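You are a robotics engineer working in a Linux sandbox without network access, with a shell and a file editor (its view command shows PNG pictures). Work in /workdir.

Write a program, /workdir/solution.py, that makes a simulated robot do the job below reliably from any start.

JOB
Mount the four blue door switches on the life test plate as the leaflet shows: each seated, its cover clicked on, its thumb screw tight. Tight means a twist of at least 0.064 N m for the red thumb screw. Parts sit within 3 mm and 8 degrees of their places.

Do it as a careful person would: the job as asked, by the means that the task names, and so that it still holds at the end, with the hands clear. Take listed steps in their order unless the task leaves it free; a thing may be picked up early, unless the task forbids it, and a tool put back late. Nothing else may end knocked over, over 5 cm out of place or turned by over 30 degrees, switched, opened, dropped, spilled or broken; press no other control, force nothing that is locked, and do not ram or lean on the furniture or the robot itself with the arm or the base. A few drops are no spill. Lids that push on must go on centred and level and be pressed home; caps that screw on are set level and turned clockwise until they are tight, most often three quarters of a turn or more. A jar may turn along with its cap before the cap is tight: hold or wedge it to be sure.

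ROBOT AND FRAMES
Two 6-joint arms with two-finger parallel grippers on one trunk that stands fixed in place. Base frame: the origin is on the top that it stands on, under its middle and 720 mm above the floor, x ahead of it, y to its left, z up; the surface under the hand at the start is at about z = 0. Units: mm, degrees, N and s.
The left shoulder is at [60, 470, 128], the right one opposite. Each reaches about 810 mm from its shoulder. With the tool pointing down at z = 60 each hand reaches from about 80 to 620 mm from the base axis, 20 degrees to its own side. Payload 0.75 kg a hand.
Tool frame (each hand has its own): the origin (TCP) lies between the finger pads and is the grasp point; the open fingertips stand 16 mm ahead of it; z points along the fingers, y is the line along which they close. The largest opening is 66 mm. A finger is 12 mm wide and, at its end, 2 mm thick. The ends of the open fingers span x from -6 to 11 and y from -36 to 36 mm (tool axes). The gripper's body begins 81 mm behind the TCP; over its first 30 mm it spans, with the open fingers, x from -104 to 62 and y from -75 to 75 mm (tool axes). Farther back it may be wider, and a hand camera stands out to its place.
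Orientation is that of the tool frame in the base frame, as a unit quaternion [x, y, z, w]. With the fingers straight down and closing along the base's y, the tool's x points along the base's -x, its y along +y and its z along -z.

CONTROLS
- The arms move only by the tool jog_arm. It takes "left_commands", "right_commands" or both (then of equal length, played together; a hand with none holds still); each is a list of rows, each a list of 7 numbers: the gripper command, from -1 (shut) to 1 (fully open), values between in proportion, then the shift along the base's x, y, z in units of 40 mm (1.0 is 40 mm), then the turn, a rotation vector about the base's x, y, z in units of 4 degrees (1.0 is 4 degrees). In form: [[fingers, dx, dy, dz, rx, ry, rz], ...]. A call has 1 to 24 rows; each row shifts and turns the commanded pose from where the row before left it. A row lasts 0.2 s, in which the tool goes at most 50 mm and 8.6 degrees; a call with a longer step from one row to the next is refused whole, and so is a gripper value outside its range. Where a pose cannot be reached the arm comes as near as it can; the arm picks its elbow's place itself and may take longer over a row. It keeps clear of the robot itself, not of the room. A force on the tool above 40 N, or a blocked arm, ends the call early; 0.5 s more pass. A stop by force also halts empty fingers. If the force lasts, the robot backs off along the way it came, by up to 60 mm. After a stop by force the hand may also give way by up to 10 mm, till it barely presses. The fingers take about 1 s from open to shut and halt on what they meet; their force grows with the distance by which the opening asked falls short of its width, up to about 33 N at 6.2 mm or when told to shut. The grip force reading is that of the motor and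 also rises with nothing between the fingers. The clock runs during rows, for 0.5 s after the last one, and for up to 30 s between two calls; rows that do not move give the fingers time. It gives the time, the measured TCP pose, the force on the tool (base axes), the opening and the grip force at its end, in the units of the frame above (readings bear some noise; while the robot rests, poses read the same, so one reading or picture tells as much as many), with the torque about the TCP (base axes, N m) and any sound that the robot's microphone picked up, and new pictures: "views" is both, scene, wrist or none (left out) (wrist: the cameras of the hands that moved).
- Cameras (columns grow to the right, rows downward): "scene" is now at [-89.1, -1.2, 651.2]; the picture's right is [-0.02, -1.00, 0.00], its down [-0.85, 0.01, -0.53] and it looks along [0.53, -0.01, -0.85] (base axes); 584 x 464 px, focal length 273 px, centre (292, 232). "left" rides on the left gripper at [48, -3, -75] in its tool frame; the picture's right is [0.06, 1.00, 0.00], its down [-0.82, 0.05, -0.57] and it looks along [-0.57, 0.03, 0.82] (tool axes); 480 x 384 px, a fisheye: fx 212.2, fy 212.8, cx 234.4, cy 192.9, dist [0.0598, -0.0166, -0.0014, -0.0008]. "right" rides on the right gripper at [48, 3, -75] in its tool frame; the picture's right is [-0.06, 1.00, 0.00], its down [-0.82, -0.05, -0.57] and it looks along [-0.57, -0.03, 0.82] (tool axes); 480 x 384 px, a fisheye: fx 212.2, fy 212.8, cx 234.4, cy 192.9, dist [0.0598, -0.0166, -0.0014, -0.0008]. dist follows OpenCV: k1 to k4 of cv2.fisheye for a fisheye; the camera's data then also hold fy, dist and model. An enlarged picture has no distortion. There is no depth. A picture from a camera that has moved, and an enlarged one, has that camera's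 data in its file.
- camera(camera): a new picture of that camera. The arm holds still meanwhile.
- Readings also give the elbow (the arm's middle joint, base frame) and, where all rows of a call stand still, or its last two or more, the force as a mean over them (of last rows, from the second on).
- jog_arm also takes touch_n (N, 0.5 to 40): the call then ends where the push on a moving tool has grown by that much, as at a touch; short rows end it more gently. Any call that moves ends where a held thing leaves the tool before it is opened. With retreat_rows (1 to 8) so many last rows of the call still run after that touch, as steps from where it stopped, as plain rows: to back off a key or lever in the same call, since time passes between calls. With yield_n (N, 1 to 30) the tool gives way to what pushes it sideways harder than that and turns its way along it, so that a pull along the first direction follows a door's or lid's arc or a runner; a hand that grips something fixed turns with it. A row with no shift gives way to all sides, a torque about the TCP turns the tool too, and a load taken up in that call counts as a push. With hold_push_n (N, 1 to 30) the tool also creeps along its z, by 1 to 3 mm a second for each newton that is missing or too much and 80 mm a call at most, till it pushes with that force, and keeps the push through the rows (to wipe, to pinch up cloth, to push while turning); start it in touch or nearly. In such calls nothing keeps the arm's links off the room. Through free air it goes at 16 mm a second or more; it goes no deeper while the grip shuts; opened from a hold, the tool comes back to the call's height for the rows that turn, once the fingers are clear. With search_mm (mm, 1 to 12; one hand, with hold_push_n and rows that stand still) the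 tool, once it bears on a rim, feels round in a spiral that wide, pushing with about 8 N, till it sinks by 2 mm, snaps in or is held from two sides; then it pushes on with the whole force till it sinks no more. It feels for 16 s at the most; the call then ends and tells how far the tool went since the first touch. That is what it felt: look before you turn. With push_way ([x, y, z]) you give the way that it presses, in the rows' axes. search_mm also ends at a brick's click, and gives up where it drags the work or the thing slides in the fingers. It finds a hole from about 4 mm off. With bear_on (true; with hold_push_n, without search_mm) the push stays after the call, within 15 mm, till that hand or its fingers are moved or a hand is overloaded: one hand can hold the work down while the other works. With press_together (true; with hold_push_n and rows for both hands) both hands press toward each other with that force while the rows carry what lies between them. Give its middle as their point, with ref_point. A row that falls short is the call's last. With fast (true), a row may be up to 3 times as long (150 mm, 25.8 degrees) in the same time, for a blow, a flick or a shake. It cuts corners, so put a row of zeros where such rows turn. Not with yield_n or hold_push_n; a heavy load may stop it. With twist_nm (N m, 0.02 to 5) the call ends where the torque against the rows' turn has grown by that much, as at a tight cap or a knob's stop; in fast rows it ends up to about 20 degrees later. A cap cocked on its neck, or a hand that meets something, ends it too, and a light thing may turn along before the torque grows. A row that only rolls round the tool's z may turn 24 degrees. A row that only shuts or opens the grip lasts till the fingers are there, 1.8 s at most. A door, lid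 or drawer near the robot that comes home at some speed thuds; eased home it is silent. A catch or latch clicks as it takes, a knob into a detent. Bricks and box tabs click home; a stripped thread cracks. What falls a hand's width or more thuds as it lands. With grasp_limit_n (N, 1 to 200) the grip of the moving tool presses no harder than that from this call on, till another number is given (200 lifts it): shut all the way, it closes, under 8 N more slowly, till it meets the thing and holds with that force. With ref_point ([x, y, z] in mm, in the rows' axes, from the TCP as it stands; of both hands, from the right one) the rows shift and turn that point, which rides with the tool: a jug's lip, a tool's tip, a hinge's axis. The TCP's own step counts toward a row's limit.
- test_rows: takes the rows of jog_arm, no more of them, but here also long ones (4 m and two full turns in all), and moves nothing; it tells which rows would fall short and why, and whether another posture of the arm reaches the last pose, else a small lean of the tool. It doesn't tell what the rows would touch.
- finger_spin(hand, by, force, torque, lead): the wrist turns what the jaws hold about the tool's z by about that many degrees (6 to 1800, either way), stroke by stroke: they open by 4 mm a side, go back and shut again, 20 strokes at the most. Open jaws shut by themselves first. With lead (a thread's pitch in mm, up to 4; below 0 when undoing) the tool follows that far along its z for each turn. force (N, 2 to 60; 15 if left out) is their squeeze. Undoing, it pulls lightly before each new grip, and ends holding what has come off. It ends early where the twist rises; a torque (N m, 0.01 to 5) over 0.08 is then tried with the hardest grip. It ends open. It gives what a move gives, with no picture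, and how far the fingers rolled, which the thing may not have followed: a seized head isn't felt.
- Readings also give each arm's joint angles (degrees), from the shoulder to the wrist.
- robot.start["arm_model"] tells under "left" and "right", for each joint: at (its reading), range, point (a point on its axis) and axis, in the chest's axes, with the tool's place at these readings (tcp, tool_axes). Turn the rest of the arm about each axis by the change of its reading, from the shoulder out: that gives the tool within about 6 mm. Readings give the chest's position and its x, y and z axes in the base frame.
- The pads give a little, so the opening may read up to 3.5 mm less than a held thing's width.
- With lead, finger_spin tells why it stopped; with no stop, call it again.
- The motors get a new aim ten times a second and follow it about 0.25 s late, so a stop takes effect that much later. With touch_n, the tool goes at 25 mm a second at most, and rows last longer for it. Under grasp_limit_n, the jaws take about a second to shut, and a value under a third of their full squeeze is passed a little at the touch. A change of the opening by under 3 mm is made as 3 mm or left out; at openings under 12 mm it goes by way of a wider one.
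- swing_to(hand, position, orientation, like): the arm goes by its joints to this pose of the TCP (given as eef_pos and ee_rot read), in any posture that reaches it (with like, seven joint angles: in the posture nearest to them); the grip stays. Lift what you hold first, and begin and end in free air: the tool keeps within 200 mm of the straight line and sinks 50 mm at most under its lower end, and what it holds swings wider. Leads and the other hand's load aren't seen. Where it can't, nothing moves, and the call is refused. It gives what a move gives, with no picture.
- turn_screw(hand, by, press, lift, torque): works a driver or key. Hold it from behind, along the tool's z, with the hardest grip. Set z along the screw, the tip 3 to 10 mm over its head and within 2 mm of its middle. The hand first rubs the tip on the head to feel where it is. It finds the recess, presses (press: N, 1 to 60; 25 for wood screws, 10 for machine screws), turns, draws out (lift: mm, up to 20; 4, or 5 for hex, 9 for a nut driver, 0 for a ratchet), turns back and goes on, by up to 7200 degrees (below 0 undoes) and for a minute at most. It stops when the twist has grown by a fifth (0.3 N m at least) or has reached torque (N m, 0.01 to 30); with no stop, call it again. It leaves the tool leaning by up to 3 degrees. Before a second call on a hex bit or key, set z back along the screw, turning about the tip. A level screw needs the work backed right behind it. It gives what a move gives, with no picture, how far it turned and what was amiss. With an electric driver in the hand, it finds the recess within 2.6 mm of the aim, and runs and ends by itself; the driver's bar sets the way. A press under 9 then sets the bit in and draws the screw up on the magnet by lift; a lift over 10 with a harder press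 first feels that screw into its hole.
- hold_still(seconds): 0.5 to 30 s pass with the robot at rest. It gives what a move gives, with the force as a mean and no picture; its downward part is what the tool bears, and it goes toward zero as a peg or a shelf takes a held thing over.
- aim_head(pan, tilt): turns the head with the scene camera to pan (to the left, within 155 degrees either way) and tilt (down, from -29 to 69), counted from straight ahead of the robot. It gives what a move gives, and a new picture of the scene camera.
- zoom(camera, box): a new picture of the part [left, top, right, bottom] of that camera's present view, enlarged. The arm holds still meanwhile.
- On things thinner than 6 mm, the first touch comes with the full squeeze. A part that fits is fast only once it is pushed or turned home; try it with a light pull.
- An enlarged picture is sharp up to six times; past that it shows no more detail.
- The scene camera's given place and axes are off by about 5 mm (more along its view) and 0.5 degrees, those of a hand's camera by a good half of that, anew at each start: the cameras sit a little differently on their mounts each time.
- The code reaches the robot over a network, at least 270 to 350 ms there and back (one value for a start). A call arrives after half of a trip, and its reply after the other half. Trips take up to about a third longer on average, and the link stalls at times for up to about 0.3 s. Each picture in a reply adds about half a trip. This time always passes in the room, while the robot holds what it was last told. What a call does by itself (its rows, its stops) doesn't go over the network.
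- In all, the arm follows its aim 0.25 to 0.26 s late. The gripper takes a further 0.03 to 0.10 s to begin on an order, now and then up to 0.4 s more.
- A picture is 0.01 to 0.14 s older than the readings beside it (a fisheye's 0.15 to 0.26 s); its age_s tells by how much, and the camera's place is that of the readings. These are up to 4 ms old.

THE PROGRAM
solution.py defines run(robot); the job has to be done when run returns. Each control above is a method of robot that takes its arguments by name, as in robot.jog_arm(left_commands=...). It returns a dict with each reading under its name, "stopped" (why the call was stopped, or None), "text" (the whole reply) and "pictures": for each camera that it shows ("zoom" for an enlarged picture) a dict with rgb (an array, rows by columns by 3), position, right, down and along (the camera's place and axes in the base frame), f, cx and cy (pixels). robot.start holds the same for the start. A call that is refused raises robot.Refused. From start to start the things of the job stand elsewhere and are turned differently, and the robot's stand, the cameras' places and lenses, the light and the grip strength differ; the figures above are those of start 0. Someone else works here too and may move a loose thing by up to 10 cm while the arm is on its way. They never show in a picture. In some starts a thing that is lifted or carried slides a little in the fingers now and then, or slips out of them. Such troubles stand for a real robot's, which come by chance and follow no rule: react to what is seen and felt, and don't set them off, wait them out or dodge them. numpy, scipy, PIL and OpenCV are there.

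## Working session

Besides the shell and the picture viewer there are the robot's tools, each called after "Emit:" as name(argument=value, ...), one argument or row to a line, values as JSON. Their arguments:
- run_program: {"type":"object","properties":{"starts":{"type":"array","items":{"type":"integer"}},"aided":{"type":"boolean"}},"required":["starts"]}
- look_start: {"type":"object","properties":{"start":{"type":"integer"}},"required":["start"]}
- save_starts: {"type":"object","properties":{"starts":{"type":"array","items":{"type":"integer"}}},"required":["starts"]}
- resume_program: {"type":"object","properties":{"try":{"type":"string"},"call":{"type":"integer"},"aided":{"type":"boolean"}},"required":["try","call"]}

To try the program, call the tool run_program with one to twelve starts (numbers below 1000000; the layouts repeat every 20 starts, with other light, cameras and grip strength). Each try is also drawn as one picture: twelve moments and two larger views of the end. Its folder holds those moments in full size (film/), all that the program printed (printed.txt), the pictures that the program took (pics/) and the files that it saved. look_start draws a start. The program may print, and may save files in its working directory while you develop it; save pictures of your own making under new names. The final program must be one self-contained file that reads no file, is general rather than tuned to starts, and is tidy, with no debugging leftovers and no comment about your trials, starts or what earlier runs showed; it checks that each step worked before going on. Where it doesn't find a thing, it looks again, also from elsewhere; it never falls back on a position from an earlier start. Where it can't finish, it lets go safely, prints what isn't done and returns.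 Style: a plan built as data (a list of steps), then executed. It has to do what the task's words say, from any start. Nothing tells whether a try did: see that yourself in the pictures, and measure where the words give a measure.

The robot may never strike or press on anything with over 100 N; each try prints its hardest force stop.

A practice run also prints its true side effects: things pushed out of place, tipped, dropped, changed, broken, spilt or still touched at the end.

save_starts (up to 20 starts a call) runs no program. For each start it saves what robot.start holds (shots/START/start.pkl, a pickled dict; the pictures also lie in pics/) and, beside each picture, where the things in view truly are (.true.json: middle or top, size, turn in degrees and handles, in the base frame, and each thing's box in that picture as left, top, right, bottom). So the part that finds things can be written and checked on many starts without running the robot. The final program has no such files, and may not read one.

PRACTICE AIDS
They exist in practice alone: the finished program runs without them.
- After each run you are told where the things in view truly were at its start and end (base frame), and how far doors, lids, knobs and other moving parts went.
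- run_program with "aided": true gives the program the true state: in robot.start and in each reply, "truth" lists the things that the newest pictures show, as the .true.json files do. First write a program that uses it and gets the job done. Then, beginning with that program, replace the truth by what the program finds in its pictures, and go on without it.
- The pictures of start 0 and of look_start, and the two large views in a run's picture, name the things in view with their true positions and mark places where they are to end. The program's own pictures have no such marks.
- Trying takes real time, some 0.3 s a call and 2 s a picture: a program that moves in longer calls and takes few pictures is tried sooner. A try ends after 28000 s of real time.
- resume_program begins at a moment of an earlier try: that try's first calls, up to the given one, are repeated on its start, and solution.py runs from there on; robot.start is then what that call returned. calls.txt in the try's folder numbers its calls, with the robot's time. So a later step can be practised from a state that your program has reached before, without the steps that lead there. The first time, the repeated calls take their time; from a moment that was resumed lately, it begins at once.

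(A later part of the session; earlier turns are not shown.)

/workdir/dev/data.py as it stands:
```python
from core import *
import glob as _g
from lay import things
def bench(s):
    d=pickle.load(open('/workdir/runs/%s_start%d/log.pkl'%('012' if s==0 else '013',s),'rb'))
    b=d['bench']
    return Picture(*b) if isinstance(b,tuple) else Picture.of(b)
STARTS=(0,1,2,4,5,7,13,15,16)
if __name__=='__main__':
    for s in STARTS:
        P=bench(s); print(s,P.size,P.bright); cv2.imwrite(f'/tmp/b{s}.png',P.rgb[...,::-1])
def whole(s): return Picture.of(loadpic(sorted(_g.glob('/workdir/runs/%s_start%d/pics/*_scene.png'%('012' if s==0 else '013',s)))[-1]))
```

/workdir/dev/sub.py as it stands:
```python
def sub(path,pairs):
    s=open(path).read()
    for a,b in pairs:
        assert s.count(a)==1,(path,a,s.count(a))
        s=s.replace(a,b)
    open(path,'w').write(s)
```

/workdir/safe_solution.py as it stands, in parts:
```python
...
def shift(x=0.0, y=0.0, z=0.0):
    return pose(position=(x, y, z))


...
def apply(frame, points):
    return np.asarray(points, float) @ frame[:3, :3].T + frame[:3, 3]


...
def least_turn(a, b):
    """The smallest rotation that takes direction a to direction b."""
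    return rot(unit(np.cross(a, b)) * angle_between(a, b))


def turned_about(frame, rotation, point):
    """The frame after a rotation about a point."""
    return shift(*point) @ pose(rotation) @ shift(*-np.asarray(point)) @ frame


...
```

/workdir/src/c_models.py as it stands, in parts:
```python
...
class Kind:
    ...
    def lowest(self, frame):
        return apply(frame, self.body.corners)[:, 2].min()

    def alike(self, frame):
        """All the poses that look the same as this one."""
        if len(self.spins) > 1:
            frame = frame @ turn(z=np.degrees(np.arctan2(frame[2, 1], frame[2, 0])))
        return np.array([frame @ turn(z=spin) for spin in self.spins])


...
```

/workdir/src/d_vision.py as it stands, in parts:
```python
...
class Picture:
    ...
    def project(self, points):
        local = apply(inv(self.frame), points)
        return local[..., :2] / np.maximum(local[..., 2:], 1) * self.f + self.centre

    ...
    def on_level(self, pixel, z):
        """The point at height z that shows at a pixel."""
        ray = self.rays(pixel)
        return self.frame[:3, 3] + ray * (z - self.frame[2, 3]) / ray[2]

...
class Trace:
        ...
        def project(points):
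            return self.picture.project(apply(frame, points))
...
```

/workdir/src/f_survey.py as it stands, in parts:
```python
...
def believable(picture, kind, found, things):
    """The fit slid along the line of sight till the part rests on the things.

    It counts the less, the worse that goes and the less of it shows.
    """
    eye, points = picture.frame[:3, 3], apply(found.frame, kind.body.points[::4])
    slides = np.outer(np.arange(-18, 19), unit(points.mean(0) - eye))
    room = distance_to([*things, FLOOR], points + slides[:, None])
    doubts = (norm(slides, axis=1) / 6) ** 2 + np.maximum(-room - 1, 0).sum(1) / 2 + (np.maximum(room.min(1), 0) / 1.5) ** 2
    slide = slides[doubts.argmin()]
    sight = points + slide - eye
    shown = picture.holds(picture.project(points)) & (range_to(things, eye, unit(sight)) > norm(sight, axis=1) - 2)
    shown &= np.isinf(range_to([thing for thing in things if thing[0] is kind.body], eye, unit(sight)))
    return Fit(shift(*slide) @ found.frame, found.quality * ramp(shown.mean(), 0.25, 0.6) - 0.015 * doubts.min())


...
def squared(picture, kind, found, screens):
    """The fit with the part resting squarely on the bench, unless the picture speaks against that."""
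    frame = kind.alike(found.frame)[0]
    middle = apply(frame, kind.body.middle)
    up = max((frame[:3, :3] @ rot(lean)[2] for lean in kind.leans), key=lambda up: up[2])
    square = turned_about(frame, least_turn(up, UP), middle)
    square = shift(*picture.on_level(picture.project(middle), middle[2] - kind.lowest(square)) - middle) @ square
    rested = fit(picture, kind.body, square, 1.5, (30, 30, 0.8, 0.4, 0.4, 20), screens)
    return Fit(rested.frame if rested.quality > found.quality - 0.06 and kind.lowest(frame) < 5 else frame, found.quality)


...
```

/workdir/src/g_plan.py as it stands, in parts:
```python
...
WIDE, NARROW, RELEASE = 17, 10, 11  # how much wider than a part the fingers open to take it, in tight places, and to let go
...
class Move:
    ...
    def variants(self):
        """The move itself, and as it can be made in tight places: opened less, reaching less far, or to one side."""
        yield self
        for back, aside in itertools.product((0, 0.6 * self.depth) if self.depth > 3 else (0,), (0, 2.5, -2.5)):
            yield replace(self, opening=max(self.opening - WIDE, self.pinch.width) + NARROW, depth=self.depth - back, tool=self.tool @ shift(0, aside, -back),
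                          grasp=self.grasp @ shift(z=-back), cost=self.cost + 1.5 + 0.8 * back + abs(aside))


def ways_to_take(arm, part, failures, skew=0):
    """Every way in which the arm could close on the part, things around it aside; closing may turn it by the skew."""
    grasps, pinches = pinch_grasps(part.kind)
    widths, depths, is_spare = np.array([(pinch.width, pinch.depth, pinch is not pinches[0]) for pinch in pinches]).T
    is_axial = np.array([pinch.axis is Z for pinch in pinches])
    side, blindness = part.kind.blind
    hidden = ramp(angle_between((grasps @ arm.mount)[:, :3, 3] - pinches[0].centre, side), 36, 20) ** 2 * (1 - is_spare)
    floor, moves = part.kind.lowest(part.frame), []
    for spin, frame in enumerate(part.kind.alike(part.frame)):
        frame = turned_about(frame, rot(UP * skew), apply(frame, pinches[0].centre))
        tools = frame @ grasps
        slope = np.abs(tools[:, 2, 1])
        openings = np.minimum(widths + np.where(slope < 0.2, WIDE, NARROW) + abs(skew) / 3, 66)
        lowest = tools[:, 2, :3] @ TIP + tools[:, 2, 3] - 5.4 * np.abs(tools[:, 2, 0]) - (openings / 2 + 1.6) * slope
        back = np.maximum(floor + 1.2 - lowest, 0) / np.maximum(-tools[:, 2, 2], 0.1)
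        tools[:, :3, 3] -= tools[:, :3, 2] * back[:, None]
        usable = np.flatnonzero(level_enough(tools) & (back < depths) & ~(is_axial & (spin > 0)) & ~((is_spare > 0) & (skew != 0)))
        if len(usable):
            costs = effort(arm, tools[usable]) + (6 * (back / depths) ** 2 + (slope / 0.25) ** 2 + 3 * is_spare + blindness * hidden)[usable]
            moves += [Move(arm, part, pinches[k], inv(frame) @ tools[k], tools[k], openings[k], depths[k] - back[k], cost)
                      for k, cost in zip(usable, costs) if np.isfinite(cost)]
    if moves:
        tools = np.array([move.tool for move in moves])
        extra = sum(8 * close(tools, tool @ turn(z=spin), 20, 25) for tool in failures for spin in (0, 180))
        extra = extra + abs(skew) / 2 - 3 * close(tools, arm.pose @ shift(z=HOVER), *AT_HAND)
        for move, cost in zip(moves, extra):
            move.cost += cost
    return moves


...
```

```bash
cd /workdir/dev; ls; cat hooks.py; cat spies.py; cat off.py; cat sub.py
```

```text
__pycache__
an1.py
an2.py
an3.py
base.py
body.pkl
body1.py
body2.py
cal1.pkl
cal1.py
cal2.py
core.py
data.py
dbg1.py
dbg2.py
dbg3.py
dbg4.py
dbg5.py
diff1.py
drops1.py
exp.py
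exp_cal.py
exp_switch.py
fit1.pkl
fit1.py
fit2.pkl
fit2.py
fit3.pkl
fit3.py
fit4.py
fit5.py
fit6.py
hand1.py
hooks.py
lag1.py
lag2.py
lag3.py
lag4.py
lav.py
lay.py
leaf1.py
off.py
plot.py
pm.py
rec1.py
rec2.py
rec3.py
seg1.py
sim_plan.py
spies.py
sub.py
sus1.py
sv1.py
sv2.py
sv3.py
tile.py
tum1.py
und1.py
"""development wrapper: logs, overlays, checkpoints around the real program"""
import glob as _g, os, pickle, sys, time, io, traceback
_SRC=os.environ.get('SRC') or globals().get('_SRC','/workdir/src')
for _f in sorted(_g.glob(_SRC+'/[a-y]_*.py')): exec(compile(open(_f).read(),_f,'exec'))
np.set_printoptions(precision=1,suppress=True,linewidth=220,floatmode='fixed')
LOG=[None]; CUR=dict(robot=None,pic=None,n=0,fit=None,job=None)
def log(*a):
    if LOG[0] is None: LOG[0]=open('dev.txt','w',buffering=1)
    r=CUR['robot']; print('%4d %6.1f'%(r.n if r else 0,r.clock if r else 0),*a,file=LOG[0])
class Logged:
    def __init__(s,robot,n=0): s._r=robot; s.n=n; s.clock=0; s.start=robot.start; s.Refused=robot.Refused; s.f=open('calls.pkl','wb')
    def __getattr__(s,name):
        def call(**kw):
            try: r=getattr(s._r,name)(**kw)
            except s.Refused as e:
                log('REFUSED',name,e); raise
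            s.n+=1; s.clock=r.get('clock',s.clock)
            if s.clock>CUR.get('cap',1e9): log('CAP'); raise Stop()
            pickle.dump(dict(n=s.n,call=name,kw=kw,r={k:v for k,v in r.items() if k!='pictures'}),s.f); s.f.flush()
            extra=[l for l in r['text'].split('\n') if l and not l.startswith(('left_','right_','chest','head pan','clock','left joints allow','right joints allow'))]
            if name not in('zoom','camera','aim_head') and (extra or r['stopped']): log('    said',name,extra)
            return r
        return call
def tw(T): return np.r_[T[:3,3],rotvec(T)]
def draw(pic,body,frame,screens=(),img=None):
    im=np.ascontiguousarray(pic.rgb[...,::-1]) if img is None else img
    t=Trace(pic,body,frame,screens)
    if len(t.index)<2: return im
    t.match(frame,1.5*t.tolerance)
    for p,g,o,s,l in zip(t.pixels,t.tangent,t.offset,t.strength,t.body.length[t.index]):
        c=(0,255,0) if abs(o)<t.tolerance and s>.25 else (0,255,255) if s>.25 and abs(o)<2*t.tolerance else (255,0,255)
        h=g*min(l*t.scale*.25,2.5)
        cv2.line(im,tuple(((p-h)*16).astype(int)),tuple(((p+h)*16).astype(int)),c,1,cv2.LINE_AA,4)
    return im
def show(name,pic,items,screens=()):
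    im=pic.rgb[...,::-1].copy()
    for b,f in items: im=draw(pic,b,f,[s for s in list(screens)+list(items) if s[1] is not f],img=im)
    cv2.imwrite('o%04d_%s.jpg'%(CUR['robot'].n,name),im,[cv2.IMWRITE_JPEG_QUALITY,88])
# ---- checkpoints
def _named():
    d={n:globals()[n] for n in 'SWITCH COVER SCREW PLATE HOLDER CARRIER LEAFLET POLE ARM_BASE'.split()}
    for k in KINDS:
        d[k.name+'.body']=k.body
        for i,p in enumerate(k.pinches): d['%s.p%d'%(k.name,i)]=p
    d['robot']=CUR['robot']; return d
def dump(obj,path):
    ids={id(v):k for k,v in _named().items()}
    class P(pickle.Pickler):
        def persistent_id(s,o): return ids.get(id(o)) if o is not None else None
    with open(path,'wb') as f: P(f).dump(obj)
def load(path):
    d=_named()
    class U(pickle.Unpickler):
        def persistent_load(s,k): return d[k]
        def find_class(s,m,n): return globals()[n] if m in('hooks','__main__') else super().find_class(m,n)
    return U(open(path,'rb')).load()
def wrap(owner,name):
    def deco(fn):
        orig=globals()[name] if owner is None else getattr(owner,name)
        new=lambda *a,**k:fn(orig,*a,**k)
        if owner is None: globals()[name]=new
        else: setattr(owner,name,new)
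    return deco
def desc(m):
    if not m: return str(m)
    return '%s %s(%d,%d) p%d o%d t%d q%s->%s(%d,%d) t%d c%.1f'%(m.arm.side[0],m.part.kind.name[:2],*m.part.middle[:2],m.pinch is not m.part.kind.pinches[0],m.opening,tilt(m.tool),m.arm.solve(m.tool).round().astype(int),'M' if m.mounts else 'S',*apply(m.goal,m.part.kind.body.middle)[:2],tilt(m.goal@m.grasp),m.cost)
def pdesc(p): return '%s(%d,%d,%d|%d)'%(p.kind.name[:2],*p.middle,angle_between(p.frame[:3,2],UP))
def force(a): return np.array(a.reply[a.side+'_contact_force'])
exec(open('/workdir/dev/spies.py').read())
class Stop(BaseException): pass
def dev_run(robot,resume=None,steps=None,then=None,cap=2300,drops=0,attempts=None):
    robot=CUR['robot']=Logged(robot); done=set()
    if resume:
        robot.n,names,job=load(resume); done={s for s in PLAN if s.name in names}
    else: job=Job(robot)
    CUR.update(job=job,done=done,steps=steps,cap=cap)
    if attempts: globals()['ATTEMPTS']=attempts
    if drops:
        rng=np.random.default_rng(int(os.getcwd().split('start')[-1])); CUR['drops']={}
        for k in KINDS:
            for st in rng.choice(list(STATIONS),drops,replace=False):
                CUR['drops'][k.name,str(st)]=(0,0,28) if rng.random()<.35 else (int(rng.uniform(-35,45)),int(rng.uniform(-45,45)),int(rng.uniform(40,55)))
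        log(CUR['drops'])
    try:
        if then: return then(job)
        left=carry_out(job,done)
        log('END cpu %.0f'%time.process_time(),[s.name for s in left][:1]); print('not done: '+left[0].name if left else 'all done','at',robot.clock,'calls',robot.n)
    except Stop: print('stopped at',robot.clock,'after',len(done),'steps')
    except BaseException:
        log(traceback.format_exc()); raise
FITS=[]
def keep(name,pic,arm,kind,*x):
    dump(((cv2.imencode('.png',pic.rgb)[1],pic.f,pic.centre,pic.frame),arm.pose,arm.opening,kind.name,*x),'k%04d_%s.pkl'%(CUR['robot'].n,name))
@wrap(Arm,'look')
def _(o,a,*x,**k):
    CUR['pic']=p=o(a,*x,**k); FITS.clear(); return p
@wrap(None,'fit')
def _(o,pic,body,*x,**k):
    f=o(pic,body,*x,**k); FITS.append((body,f)); return f
def bestq(body): 
    fs=[f for b,f in FITS if b is body]
    return best(fs) if fs else Fit(np.eye(4))
@wrap(None,'attempt')
def _(o,job,name,action,*args):
    names=[s.name for s in PLAN]
    if name in names:
        index=names.index(name)
        if CUR.get('steps') and index>=CUR['steps']: raise Stop()
        dump((CUR['robot'].n,{s.name for s in CUR['done']},job),'ck%04d.pkl'%CUR['robot'].n)
        log('=====',index,name,'cpu %.0f'%time.process_time())
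    def act(job,*args):
        try: action(job,*args)
        except (Trouble,job.robot.Refused) as e:
            log('TROUBLE',name,':',e); raise
    return o(job,name,act,*args)
@wrap(Bench,'pictures')
def _(o,b):
    CUR['scene']=r=o(b); return r
@wrap(Bench,'survey')
def _(o,b):
    t=time.process_time(); o(b)
    log('survey %.1fs'%(time.process_time()-t),'missing',[b.missing(k) for k in KINDS],' '.join(map(pdesc,b.loose)),'fixtures',len(b.fixtures))
    show('survey',CUR['scene'][1],[t for t in b.things() if t[0] not in(POLE,ARM_BASE,LEAFLET)])
    dump((b,[(p.rgb,p.f,p.centre,p.frame) for p in CUR['scene']]),'sv%04d.pkl'%CUR['robot'].n)
@wrap(Arm,'calibrate')
def _(o,a,seen,known):
    q=FITS[-1][1].quality; show('cal',CUR['pic'],[(PLATE,seen)],[a.fingers]); o(a,seen,known)
    log('  cal q%.2f'%q,'miss',tw(inv(known)@seen),'read',a.read.round().astype(int),'offsets',a.offsets)
@wrap(Arm,'measure_mount')
def _(o,a):
    q=o(a); log('  mount q%.2f'%q,tw(a.mount@inv(a.stated_mount))); return q
@wrap(Job,'choose')
def _(o,j,parts,home):
    t=time.process_time(); m=o(j,parts,home); log('  choose',len(parts),desc(m),'%.1fs'%(time.process_time()-t)); return m
@wrap(Job,'look_at')
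def _(o,j,a,kind,place,part=None):
    t=time.process_time(); f=o(j,a,kind,place,part); p=Part(kind,f.frame)
    keep('inspect' if part else 'seek',CUR['pic'],a,kind,part.frame if part else shift(*place),j.bench.things(part))
    log('  inspect' if part else '  seek',pdesc(p),'q%.2f'%f.quality,'('+' '.join('%.2f'%f.quality for b,f in FITS)+')','moved',p.middle-place,rotvec(f.frame@inv(part.frame)) if part else '','%.1fs'%(time.process_time()-t),'low %.1f'%kind.lowest(f.frame))
    show('inspect' if part else 'seek',CUR['pic'],[(kind.body,f.frame)],[a.fingers,*near(j.bench.things(part),p.middle,60)])
    return f
@wrap(None,'likely_places')
def _(o,pic,kind,known):
    r=o(pic,kind,known)
    if pic.f!=1200 and CUR['job']:
        log('  look around',kind.name,[tuple(p[:2].astype(int).tolist()) for p in r]); im=pic.rgb[...,::-1].copy()
        for i,p in enumerate(r): cv2.putText(im,str(i),tuple(pic.project(p).astype(int).tolist()),0,.5,(255,0,255),1)
        cv2.imwrite('o%04d_around.jpg'%CUR['robot'].n,im); dump(((pic.rgb,pic.f,pic.centre,pic.frame),kind.name,known,CUR['job'].bench),'la%04d.pkl'%CUR['robot'].n)
    return r
@wrap(Job,'measure_grasp')
def _(o,j,m,pic):
    g=m.grasp; FITS.clear(); keep('hand',pic,m.arm,m.part.kind,g)
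    try: o(j,m,pic)
    finally:
        c=apply(inv(g),m.pinch.centre); c2=apply(inv(m.grasp),m.pinch.centre)
        log('  in hand open %.1f'%m.arm.opening,'q',' '.join('%.2f'%f.quality for b,f in FITS),'change',c2-c,rotvec(inv(m.grasp)@g),'centre',c2)
        show('hand',pic,[(m.part.kind.body,m.arm.pose@inv(m.grasp))],[m.arm.fingers])
@wrap(Job,'sight')
def _(o,j,a,station,others=()):
    try: return o(j,a,station,others)
    finally:
        f=bestq(PLATE); at=shift(y=STATIONS[station],z=30)
        log('  sight q%.2f'%f.quality,tw(inv(j.bench.plate@at)@f.frame@at),'q',a.read.round().astype(int))
        show('sight',CUR['pic'],[(PLATE,f.frame)],[a.fingers,*((p.kind.body,p.frame) for p in [*j.bench.mounted.values(),*others])])
@wrap(Job,'sits')
def _(o,j,a,station,part):
    ok=o(j,a,station,part)
    f=bestq(part.kind.body); home=j.bench.home(part.kind,station); seen=j.bench.plate@inv(bestq(PLATE).frame)@f.frame
    log('  check q%.2f'%f.quality,inv(home)[:3,:3]@(apply(seen,part.kind.body.middle)-part.middle),rotvec(inv(home)@seen) if part.kind is not SCREW else '%.1f'%angle_between(seen[:3,2],UP),'' if ok else 'DOUBT')
    show('check',CUR['pic'],[(part.kind.body,f.frame)],[a.fingers]); return ok
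@wrap(Arm,'glide')
def _(o,a,goal,*x,**k):
    try: o(a,goal,*x,**k)
    finally: log('      glide z%.1f'%goal[2,3],'err',apply(a.pose,TIP)-apply(goal,TIP),'F',force(a),'open',a.opening)
@wrap(Arm,'travel')
def _(o,a,postures):
    t=CUR['robot'].clock
    try: o(a,postures)
    finally: log('    travel',a.side,len(postures),'to',a.pose[:3,3],'err',a.pose[:3,3]-a.tool(postures[-1])[:3,3],'%.1fs'%(CUR['robot'].clock-t))
@wrap(Arm,'anchor')
def _(o,a,aim=None):
    p=a.pose; f=force(a); o(a,aim); log('      anchor',a.side,'moved',tw(a.pose)[:3]-p[:3,3],rotvec(a.pose@inv(p)),'F',f,force(a))
@wrap(Arm,'set_opening')
def _(o,a,w,**k):
    p=a.pose; o(a,w,**k); log('      opening',w,'->',a.opening,'moved',a.pose[:3,3]-p[:3,3],'F',force(a),'grip',a.reply[a.side+'_grasp_force'])
@wrap(Arm,'push_down')
def _(o,a,f,rows,**k):
    p=a.pose; o(a,f,rows,**k); log('    push',f,k,'moved',a.pose[:3,3]-p[:3,3],'snaps',a.snaps)
@wrap(Arm,'roll')
def _(o,a,*x,**k):
    p=a.pose; r=a.rolled
    try: o(a,*x,**k)
    finally: log('    roll %.0f -> %.0f'%(r,a.rolled),'moved',a.pose[:3,3]-p[:3,3],'M',a.reply[a.side+'_moment'][2],'F',force(a),'open',a.opening)
@wrap(Job,'lower')
def _(o,j,m,home):
    h=o(j,m,home); log('  lowered to',tw(inv(home)@m.arm.pose@inv(m.grasp))); return h
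@wrap(Job,'recover')
def _(o,j):
    log('recover'); o(j)
@wrap(Job,'put_in')
def _(o,j,m,station):
    drops=CUR.get('drops'); key=(m.part.kind.name,station)
    if drops and key in drops and j.fits(m,m.part.kind.alike(j.bench.home(m.part.kind,station))):
        dx,dy,dz=drops.pop(key); a=m.arm
        j.go(a,shift(dx,dy,dz)@m.goal@m.grasp); log('FORCED DROP',key,(dx,dy,dz))
        a.set_opening(a.opening+16); a.grip=1.0; a.play([a.aim]*3); raise Trouble('dropped on purpose')
    return o(j,m,station)
import sys,os; sys.path.insert(0,'/workdir/dev'); os.environ['OMP_NUM_THREADS']=os.environ['OPENBLAS_NUM_THREADS']='1'
from hooks import *
import hooks
class R: start=pickle.load(open('/workdir/shots/0/start.pkl','rb')); n=0; clock=0; Refused=KeyError
CUR['robot']=R; LOG[0]=sys.stdout
def kept(path):
    p,*rest=load(path); return (Picture(cv2.imdecode(p[0],1),*p[1:]),*rest)
KIND={k.name:k for k in KINDS}
def sub(path,pairs):
    s=open(path).read()
    for a,b in pairs:
        assert s.count(a)==1,(path,a,s.count(a))
        s=s.replace(a,b)
    open(path,'w').write(s)
```

```bash
cd /workdir/dev; cat sim_plan.py; cat sv3.py; cat drops1.py; cat sus1.py; ls ../runs | tail -30
```

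```text
"""offline: survey + plan the whole job with perfect execution"""
from data import *
TRUE={0:(301,50),1:(301,50),2:(301,50),15:(301,50),4:(201,50),5:(201,50),7:(301,150),13:(251,50),16:(251,100)}
class R: start=pickle.load(open('/workdir/shots/0/start.pkl','rb'))
def make(s):
    b=Bench(R); B,W=bench(s),whole(s); b.pictures=lambda:(W,B)
    f=find_plate(B); F=shift(*TRUE[s]); B.frame=W.frame=F@inv(shift(*f.frame[:3,3])@turn(z=rotvec(f.frame)[2]))@B.frame; b.plate=F
    t=time.time(); b.survey(); t1=time.time(); b.survey(); print('start',s,'survey %.1f %.1f'%(t1-t,time.time()-t1),[b.missing(k) for k in KINDS])
    return b
def desc(m):
    q=m.arm.solve(m.tool); q2=m.arm.solve(m.goal@m.grasp)
    return '%s %s(%d,%d) p%d o%d t%d->%s(%d,%d) t%d c%.1f'%(m.arm.side[0],m.part.kind.name[:2],*m.part.middle[:2],m.part.kind.pinches.index(m.pinch) if m.pinch is m.part.kind.pinches[0] else 1,m.opening,tilt(m.tool),'M' if m.mounts else 'S',*apply(m.goal,m.part.kind.body.middle)[:2],tilt(m.goal@m.grasp),m.cost)
def simulate(b,arms,quiet=False):
    n=0
    for kind in KINDS:
        for stn in STATIONS:
            home=b.home(kind,stn); log=[]; t=time.time()
            for hop in range(5):
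                parts=[p for p in b.loose if p.kind is kind]
                job=Job.__new__(Job); job.arms={a.side:a for a in arms}; job.bench=b; job.failures=[]
                m=job.choose(parts,home)
                if not m: print('  STUCK',kind.name,[p.middle.round() for p in parts]); return
                log.append(desc(m)); m.part.frame=m.goal; m.part.laid+=(m.goal,); n+=1
                if m.mounts: b.loose.remove(m.part); b.mounted[kind,stn]=m.part; break
            else: print('  LOOP')
            if not quiet or len(log)>1 or m.cost>12: print('  ',stn,' | '.join(log),'%.1fs'%(time.time()-t))
    print('  moves',n)
if __name__=='__main__':
    arms=[Arm(R,'left'),Arm(R,'right')]
    for s in [int(a) for a in sys.argv[1:]]: simulate(make(s),arms,True)
"""regression of first surveys against layout truth"""
from off import *
import glob
from lay import things
NAME={'switch':'blue door switch','cover':'grey switch cover','screw':'red thumb screw'}
for d in sys.argv[1:] or sorted(glob.glob('/workdir/runs/03[0-9]_*')):
    fs=sorted(glob.glob(d+'/sv*.pkl'))
    if not fs or int(fs[0][-8:-4])>40: continue
    b,pics=load(fs[0]); pics=[Picture(*p) for p in pics]; CUR['scene']=pics
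    b.robot=None; b.pictures=lambda:pics; b.loose=[]; b.vacant=[]
    t=time.process_time(); Bench.survey.__closure__[1].cell_contents(b) if 0 else [c.cell_contents for c in Bench.survey.__closure__ if c.cell_contents.__name__=='survey'][0](b); t=time.process_time()-t
    T=things(int(d.split('start')[-1])%20); out=[]
    off=np.median([min((np.array(x['centre'][:2])-p.middle[:2] for x in T if x['name']==NAME[p.kind.name]),key=norm,default=np.array([99,99])) for p in b.loose],0)
    for p in b.loose:
        e=min((norm(np.array(x['centre'][:2])-p.middle[:2]-off) for x in T if x['name']==NAME[p.kind.name]),default=99)
        out.append(pdesc(p)+('!%d'%e if e>7 else ''))
    print(d[-11:],'%.0fs'%t,[b.missing(k) for k in KINDS],off,[('H' if x is HOLDER else 'C' if x is CARRIER else 'L' if x is LEAFLET else 'T%dx%d'%tuple(2*x.high[:2]))+'(%d,%d)'%tuple(f[:2,3]) for x,f in b.fixtures[4:]],' '.join(out),flush=True)
from off import *
import glob,re
tiles=[]
for d in sorted(glob.glob('/workdir/runs/%s_start*'%sys.argv[1])):
    lines=open(d+'/dev.txt').read().split('\n'); want=False
    for l in lines:
        if 'FORCED DROP' in l or 'slipped' in l: want='F' if 'FORCED' in l else 'S'
        m=re.match(r'\s*(\d+)\s+\S+ survey',l)
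        if m and want:
            b,p=load(d+'/sv%04d.pkl'%int(m.group(1))); B=Picture(*p[1])
            v=B.around(apply(b.plate,box(-70,130,-150,150,0,0)),0)
            im=cv2.resize(v.rgb[...,::-1],(280,160),interpolation=cv2.INTER_AREA).copy()
            cv2.putText(im,'%s:%s%s'%(d.split('start')[1],m.group(1),want),(2,12),0,.45,(0,0,255),1,cv2.LINE_AA); tiles.append(im); want=False
n=6; tiles+=[tiles[0]*0]*(-len(tiles)%n)
cv2.imwrite('/tmp/d.png',np.vstack([np.hstack(tiles[i:i+n]) for i in range(0,len(tiles),n)])); print(len(tiles))
"""re-run the surveys after drops; show what is found and what is suspected"""
from off import *
import glob,re
orig=[c.cell_contents for c in Bench.survey.__closure__ if c.cell_contents.__name__=='survey'][0]
globals()['likely_places']=hooks.likely_places=[c.cell_contents for c in hooks.likely_places.__closure__ if c.cell_contents.__name__=='likely_places'][0]
tiles=[]
for d in sorted(glob.glob('/workdir/runs/034_start*')):
    if sys.argv[2:] and d[-2:] not in sys.argv[2:]: continue
    lines=open(d+'/dev.txt').read().split('\n'); want=False
    fs=sorted(glob.glob(d+'/sv*.pkl')); first=Picture(*load(fs[0])[1][1])
    for l in lines:
        if 'FORCED DROP' in l or 'slipped' in l: want=True
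        m=re.match(r'\s*(\d+)\s+\S+ survey',l)
        if m and want:
            want=False; n=int(m.group(1))
            b,p=load(d+'/sv%04d.pkl'%n); pics=[Picture(*x) for x in p]
            prev=load([f for f in fs if int(f[-8:-4])<n][-1])[0]
            b.loose=[x for x in b.loose if any(close(x.frame,y.frame,6,30 if x.kind is not SCREW else 181) for y in load(fs[0])[0].loose)]
            b.pictures=lambda:pics; b.first=first; t=time.process_time(); old=list(b.loose); orig(b)
            sus={k.name:b.suspects(k) for k in KINDS if b.missing(k)}
            pickle.dump(sus,open('/tmp/sus_%s_%d.pkl'%(d[-2:],n),'wb')); print(d[-2:],n,'%.0fs'%(time.process_time()-t),[b.missing(k) for k in KINDS],'new',[pdesc(x) for x in b.loose if not any(norm(x.middle-y.middle)<6 for y in old)],{k:[tuple(x.round().astype(int).tolist()) for x in v] for k,v in sus.items()},flush=True)
            v=pics[1].around(apply(b.plate,box(-70,130,-150,150,0,0)),0); im=v.rgb[...,::-1].copy()
            for x in b.loose: draw(v,x.kind.body,x.frame,img=im)
            for k in sus:
                for i,x in enumerate(sus[k]): cv2.circle(im,tuple(v.project(x).astype(int).tolist()),6,(0,255,255) if i==0 else (0,128,255),2)
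            im=cv2.resize(im,(280,160),interpolation=cv2.INTER_AREA); cv2.putText(im,'%s:%d'%(d[-2:],n),(2,12),0,.45,(0,0,255),1,cv2.LINE_AA); tiles.append(im)
n=6; tiles+=[tiles[0]*0]*(-len(tiles)%n)
cv2.imwrite(sys.argv[1],np.vstack([np.hstack(tiles[i:i+n]) for i in range(0,len(tiles),n)]))
030_start13
030_start16
030_start7
031_start0
031_start16
032_start16
033_start22
033_start23
033_start24
033_start25
033_start26
033_start28
033_start29
033_start30
034_start31
034_start32
034_start33
034_start34
034_start35
034_start37
034_start38
034_start39
034_start41
034_start42
034_start45
034_start47
035_start48
035_start49
036_start48
037_start48
```

```bash
cd /workdir/dev; python3 drops1.py 034
```

```text
42
```

View /tmp/d.png

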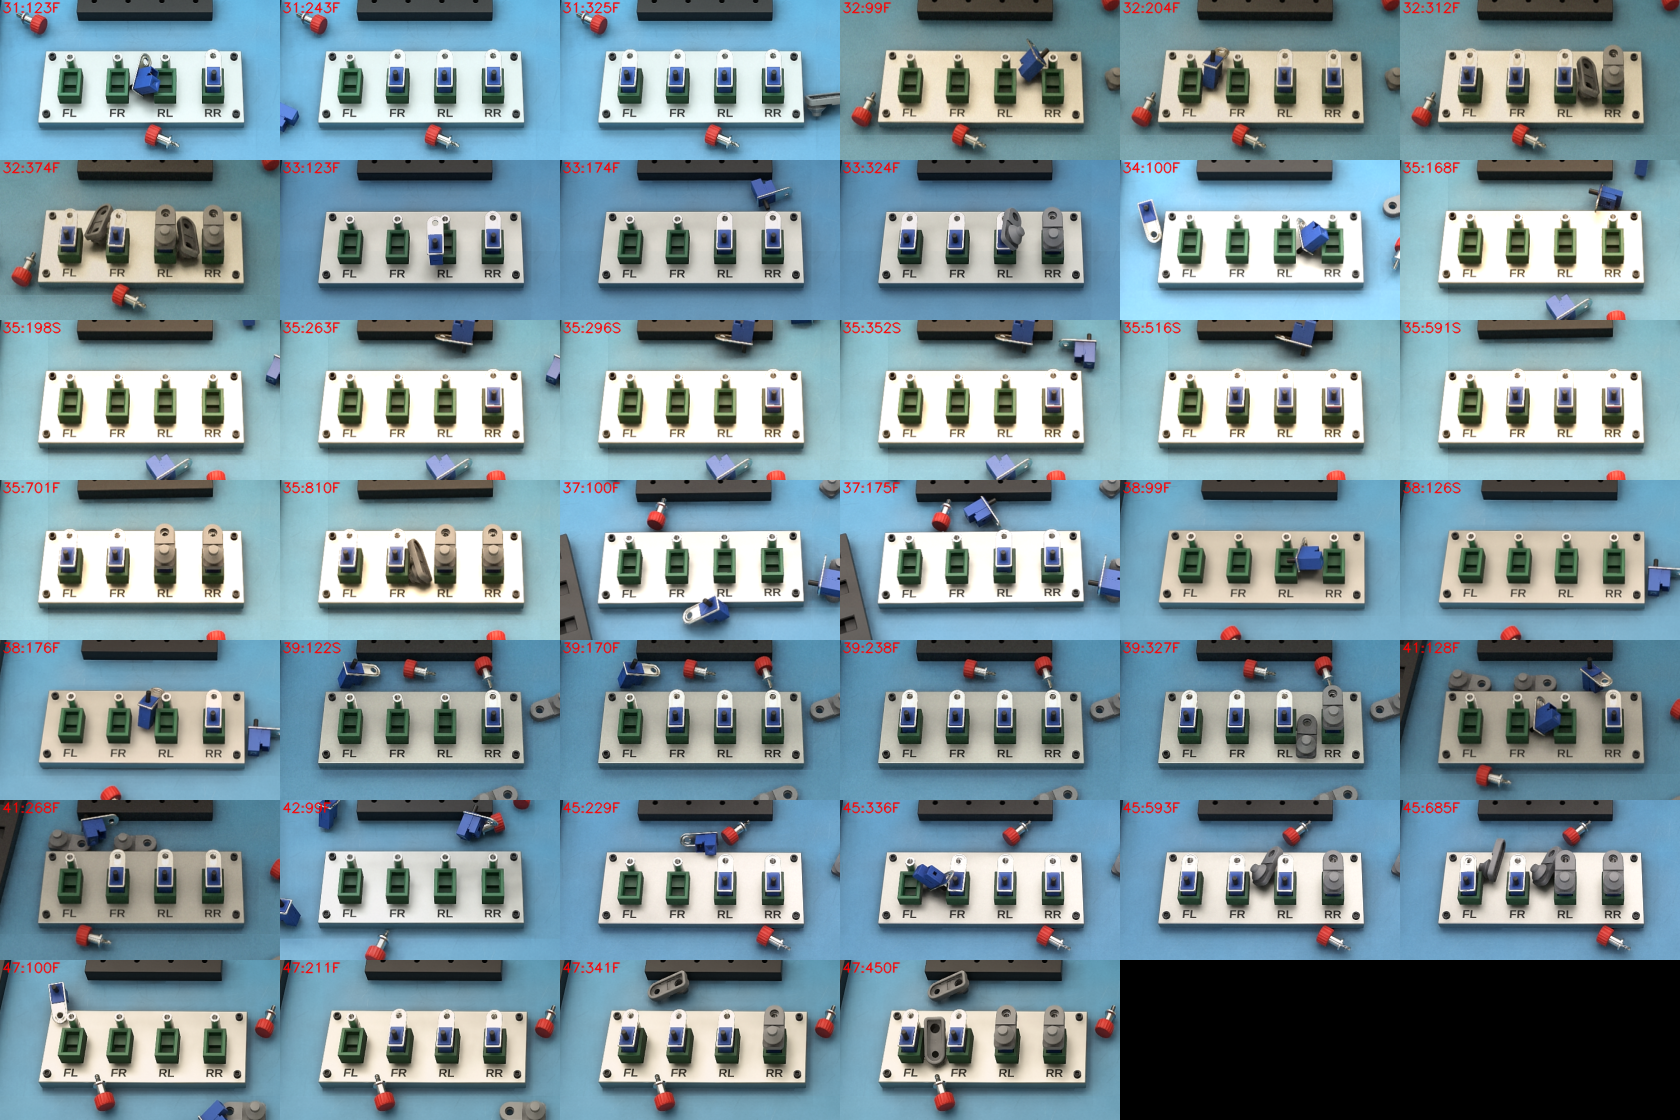

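```bash
cd /workdir/runs; grep -c DOUBT 03[1-4]*/dev.txt | tr '\n' ' '; echo; grep -h -B1 -A3 DOUBT 03[1-4]*/dev.txt | grep -E "check|TROUBLE" | head -30; echo; grep -h "lowered to" 033*/dev.txt | awk '{print $0}' | sed 's/.*lowered to//' | head -40; grep -h TROUBLE 033*/dev.txt
```

```text
031_start0/dev.txt:0 031_start16/dev.txt:0 032_start16/dev.txt:0 033_start22/dev.txt:0 033_start23/dev.txt:0 033_start24/dev.txt:0 033_start25/dev.txt:0 033_start26/dev.txt:0 033_start28/dev.txt:0 033_start29/dev.txt:0 033_start30/dev.txt:0 034_start31/dev.txt:0 034_start32/dev.txt:0 034_start33/dev.txt:0 034_start34/dev.txt:0 034_start35/dev.txt:0 034_start37/dev.txt:0 034_start38/dev.txt:0 034_start39/dev.txt:0 034_start41/dev.txt:0 034_start42/dev.txt:0 034_start45/dev.txt:0 034_start47/dev.txt:0 

 [-0.2  0.4 11.5 -0.4 -0.2  0.1]
 [-0.0  0.2  0.5 -0.4 -0.4  0.2]
 [ 0.0 -0.4  0.8 -0.5 -0.4 -0.0]
 [-0.7 -0.6 14.2 -0.5 -0.3 -0.2]
 [-0.1 -0.1  0.1 -0.3 -0.4  0.1]
 [ 3.0  0.1  9.1 -0.5 -0.7  0.2]
 [ 0.8  0.6  0.0 -0.2 -0.3  0.2]
 [-0.0  0.0  1.5  0.0  0.1  0.1]
 [ 1.1  0.0  8.0  0.0 -0.2  0.0]
 [-0.2  0.2  1.6 -0.2 -0.1 -0.0]
 [-0.5  0.1  1.4 -0.2 -0.0 -0.1]
 [-0.4 -0.7  0.1  0.1  0.0 -0.1]
 [-0.1  0.9 -1.1  0.5 -0.0  0.1]
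 [-0.3  0.3 -0.7 -0.3  0.3 -0.0]
 [-1.8 -3.6 32.3 -2.1  2.2  0.4]
 [-1.9 -5.8 33.3 -2.8  2.2  0.6]
 [-2.9 -6.5 33.1 -3.2  2.2  0.5]
 [-0.4 -4.6 33.5 -2.8  1.8  0.3]
 [-1.9 -6.2 33.7 -3.0  2.0  0.5]
 [-3.4 -6.6 33.5 -3.2  2.1  0.5]
 [-0.2 -5.0 33.6 -2.9  1.8  0.5]
 [-1.8 -6.6 33.4 -3.1  2.1  0.5]
 [-3.5 -7.1 33.8 -3.2  2.0  0.4]
 [-3.3 -4.6 33.6 -2.5  2.0  0.4]
 [-4.4 -6.8 33.6 -3.0  2.0  0.4]
 [-4.9 -7.4 33.6 -3.3  2.2  0.5]
 [-1.0 -4.9 33.3 -2.6  1.8  0.7]
 [-2.5 -6.5 33.2 -3.2  1.7  0.4]
 [-3.5 -7.8 33.2 -3.2  1.8  0.6]
 [-1.4 -4.2 32.4 -2.7  1.6  0.4]
 [-2.6 -6.0 33.2 -2.8  1.8  0.4]
 [-3.7 -7.0 33.5 -3.0  2.0  0.6]
 [-2.5 -4.5 33.1 -2.6  1.6  0.2]
 [-3.6 -5.9 32.5 -2.8  1.7  0.4]
 [-5.0 -6.5 33.3 -2.9  2.0  0.2]
 [-0.4 -4.6 32.7 -2.8  1.7  0.2]
 [-2.2 -6.5 33.0 -3.1  1.9  0.6]
 [-3.4 -7.6 33.2 -3.2  1.9  0.5]
 [-1.3 -4.6 33.0 -2.6  1.7  0.5]
 [-2.8 -6.3 32.7 -2.9  1.8  0.6]
 156  331.6 TROUBLE seat the switch at FL : the switch is not where it was
 204  425.3 TROUBLE seat the switch at FL : no switch is in view
 251  514.7 TROUBLE seat the switch at FL : no switch is in view
 298  597.7 TROUBLE seat the switch at FL : no switch is in view
 345  687.3 TROUBLE seat the switch at FL : no switch is in view
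 371  724.6 TROUBLE seat the switch at FL : no switch is within reach
 836 1634.2 TROUBLE tighten the screw at FR : the screw does not sit at its place
1113 2216.0 TROUBLE put in the screw at FR : the screw does not go into its place
1382 2771.5 TROUBLE put in the screw at FR : the screw does not go into its place
1653 3328.9 TROUBLE put in the screw at FR : the screw does not go into its place
1924 3880.6 TROUBLE put in the screw at FR : the screw does not go into its place
2197 4428.9 TROUBLE put in the screw at FR : the screw does not go into its place
2465 4971.9 TROUBLE put in the screw at FR : the screw does not go into its place
2553 5140.3 TROUBLE put in the screw at FR : the screw does not show in the fingers
2838 5725.2 TROUBLE put in the screw at FR : the screw does not go into its place
 289  569.3 TROUBLE click on the cover at FL : the part slipped out of the right hand
 276  577.2 TROUBLE click on the cover at FR : the part slipped out of the right hand
 485 1009.4 TROUBLE put in the screw at RL : the fingers do not get round the screw
 508 1056.4 TROUBLE put in the screw at RL : the fingers do not get round the screw
 217  419.1 TROUBLE seat the switch at FR : the switch does not go into its place
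 603 1128.9 TROUBLE tighten the screw at RR : the screw does not sit at its place
 621 1163.2 TROUBLE put in the screw at RR : the screw is not where it was
 888 1732.2 TROUBLE put in the screw at RR : the screw does not go into its place
1141 2246.7 TROUBLE put in the screw at RR : the screw does not go into its place
1432 2821.1 TROUBLE put in the screw at RR : the screw does not go into its place
1700 3343.9 TROUBLE put in the screw at RR : the screw does not go into its place
1967 3859.5 TROUBLE put in the screw at RR : the screw does not go into its place
2254 4411.9 TROUBLE put in the screw at RR : the screw does not go into its place
2538 4965.6 TROUBLE put in the screw at RR : the screw does not go into its place
 160  365.6 TROUBLE seat the switch at FL : the fingers do not get round the switch
 183  411.6 TROUBLE seat the switch at FL : the fingers do not get round the switch
 206  459.8 TROUBLE seat the switch at FL : the fingers do not get round the switch
 309  660.1 TROUBLE click on the cover at RL : the cover is not where it was
 234  491.7 TROUBLE click on the cover at FR : the cover is not where it was
 155  350.1 TROUBLE seat the switch at FL : the switch does not show in the fingers
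 468  953.0 TROUBLE tighten the screw at RR : the screw does not sit at its place
 742 1515.0 TROUBLE put in the screw at RR : the screw does not go into its place
1016 2079.2 TROUBLE put in the screw at RR : the screw does not go into its place
1294 2657.6 TROUBLE put in the screw at RR : the screw does not go into its place
1574 3232.7 TROUBLE put in the screw at RR : the screw does not go into its place
1852 3800.3 TROUBLE put in the screw at RR : the screw does not go into its place
2135 4368.0 TROUBLE put in the screw at RR : the screw does not go into its place
2416 4929.7 TROUBLE put in the screw at RR : the screw does not go into its place
2698 5499.9 TROUBLE put in the screw at RR : the screw does not go into its place
```

```bash
cd /workdir/dev; cat > /tmp/e1.py <<'EOF'
import sys; sys.path.insert(0,'/workdir/dev')
from sub import sub
sub('/workdir/src/c_models.py',[
('''    def alike(self, frame):
''','''    def settled(self, frame):
        """The pose turned about its middle into the nearest way of resting, and set on the bench."""
        frame = self.alike(frame)[0]
        up = max((frame[:3, :3] @ rot(lean)[2] for lean in self.leans), key=lambda up: up[2])
        frame = turned_about(frame, least_turn(up, UP), apply(frame, self.body.middle))
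        return shift(z=-self.lowest(frame)) @ frame

    def alike(self, frame):
''')])
sub('/workdir/src/f_survey.py',[
('''    frame = kind.alike(found.frame)[0]
    middle = apply(frame, kind.body.middle)
    up = max((frame[:3, :3] @ rot(lean)[2] for lean in kind.leans), key=lambda up: up[2])
    square = turned_about(frame, least_turn(up, UP), middle)
    square = shift(*picture.on_level(picture.project(middle), middle[2] - kind.lowest(square)) - middle) @ square
''','''    frame, square = kind.alike(found.frame)[0], kind.settled(found.frame)
    seen, middle = apply(frame, kind.body.middle), apply(square, kind.body.middle)
    square = shift(*picture.on_level(picture.project(seen), middle[2]) - middle) @ square
'''),
('(norm(slides, axis=1) / 6) ** 2','(norm(slides, axis=1) / 4) ** 2'),
])
sub('/workdir/src/g_plan.py',[
('''        for back, aside in itertools.product((0, 0.6 * self.depth) if self.depth > 3 else (0,), (0, 2.5, -2.5)):
            yield replace(self, opening=max(self.opening - WIDE, self.pinch.width) + NARROW, depth=self.depth - back, tool=self.tool @ shift(0, aside, -back),
                          grasp=self.grasp @ shift(z=-back), cost=self.cost + 1.5 + 0.8 * back + abs(aside))
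''','''        opening, spare = max(self.opening - WIDE, self.pinch.width) + NARROW, 0.85 * (self.depth - self.pinch.least)
        for back, aside in itertools.product((0, spare) if spare > 1.5 else (0,), (0, 2.5, -2.5)):
            yield replace(self, opening=opening, depth=self.depth - back, tool=self.tool @ shift(0, aside, -back),
                          grasp=self.grasp @ shift(z=-back), cost=self.cost + 1.5 + 0.8 * back + abs(aside))
'''),
('''    widths, depths, is_spare = np.array([(pinch.width, pinch.depth, pinch is not pinches[0]) for pinch in pinches]).T
''','''    widths, depths, leasts, is_spare = np.array([(pinch.width, pinch.depth, pinch.least, pinch is not pinches[0]) for pinch in pinches]).T
'''),
('(back < depths) &','(depths - back > leasts) &'),
])
EOF
python3 /tmp/e1.py; cat data.py | head -40
```

```text
from core import *
import glob as _g
from lay import things
def bench(s):
    d=pickle.load(open('/workdir/runs/%s_start%d/log.pkl'%('012' if s==0 else '013',s),'rb'))
    b=d['bench']
    return Picture(*b) if isinstance(b,tuple) else Picture.of(b)
STARTS=(0,1,2,4,5,7,13,15,16)
if __name__=='__main__':
    for s in STARTS:
        P=bench(s); print(s,P.size,P.bright); cv2.imwrite(f'/tmp/b{s}.png',P.rgb[...,::-1])
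def whole(s): return Picture.of(loadpic(sorted(_g.glob('/workdir/runs/%s_start%d/pics/*_scene.png'%('012' if s==0 else '013',s)))[-1]))
```

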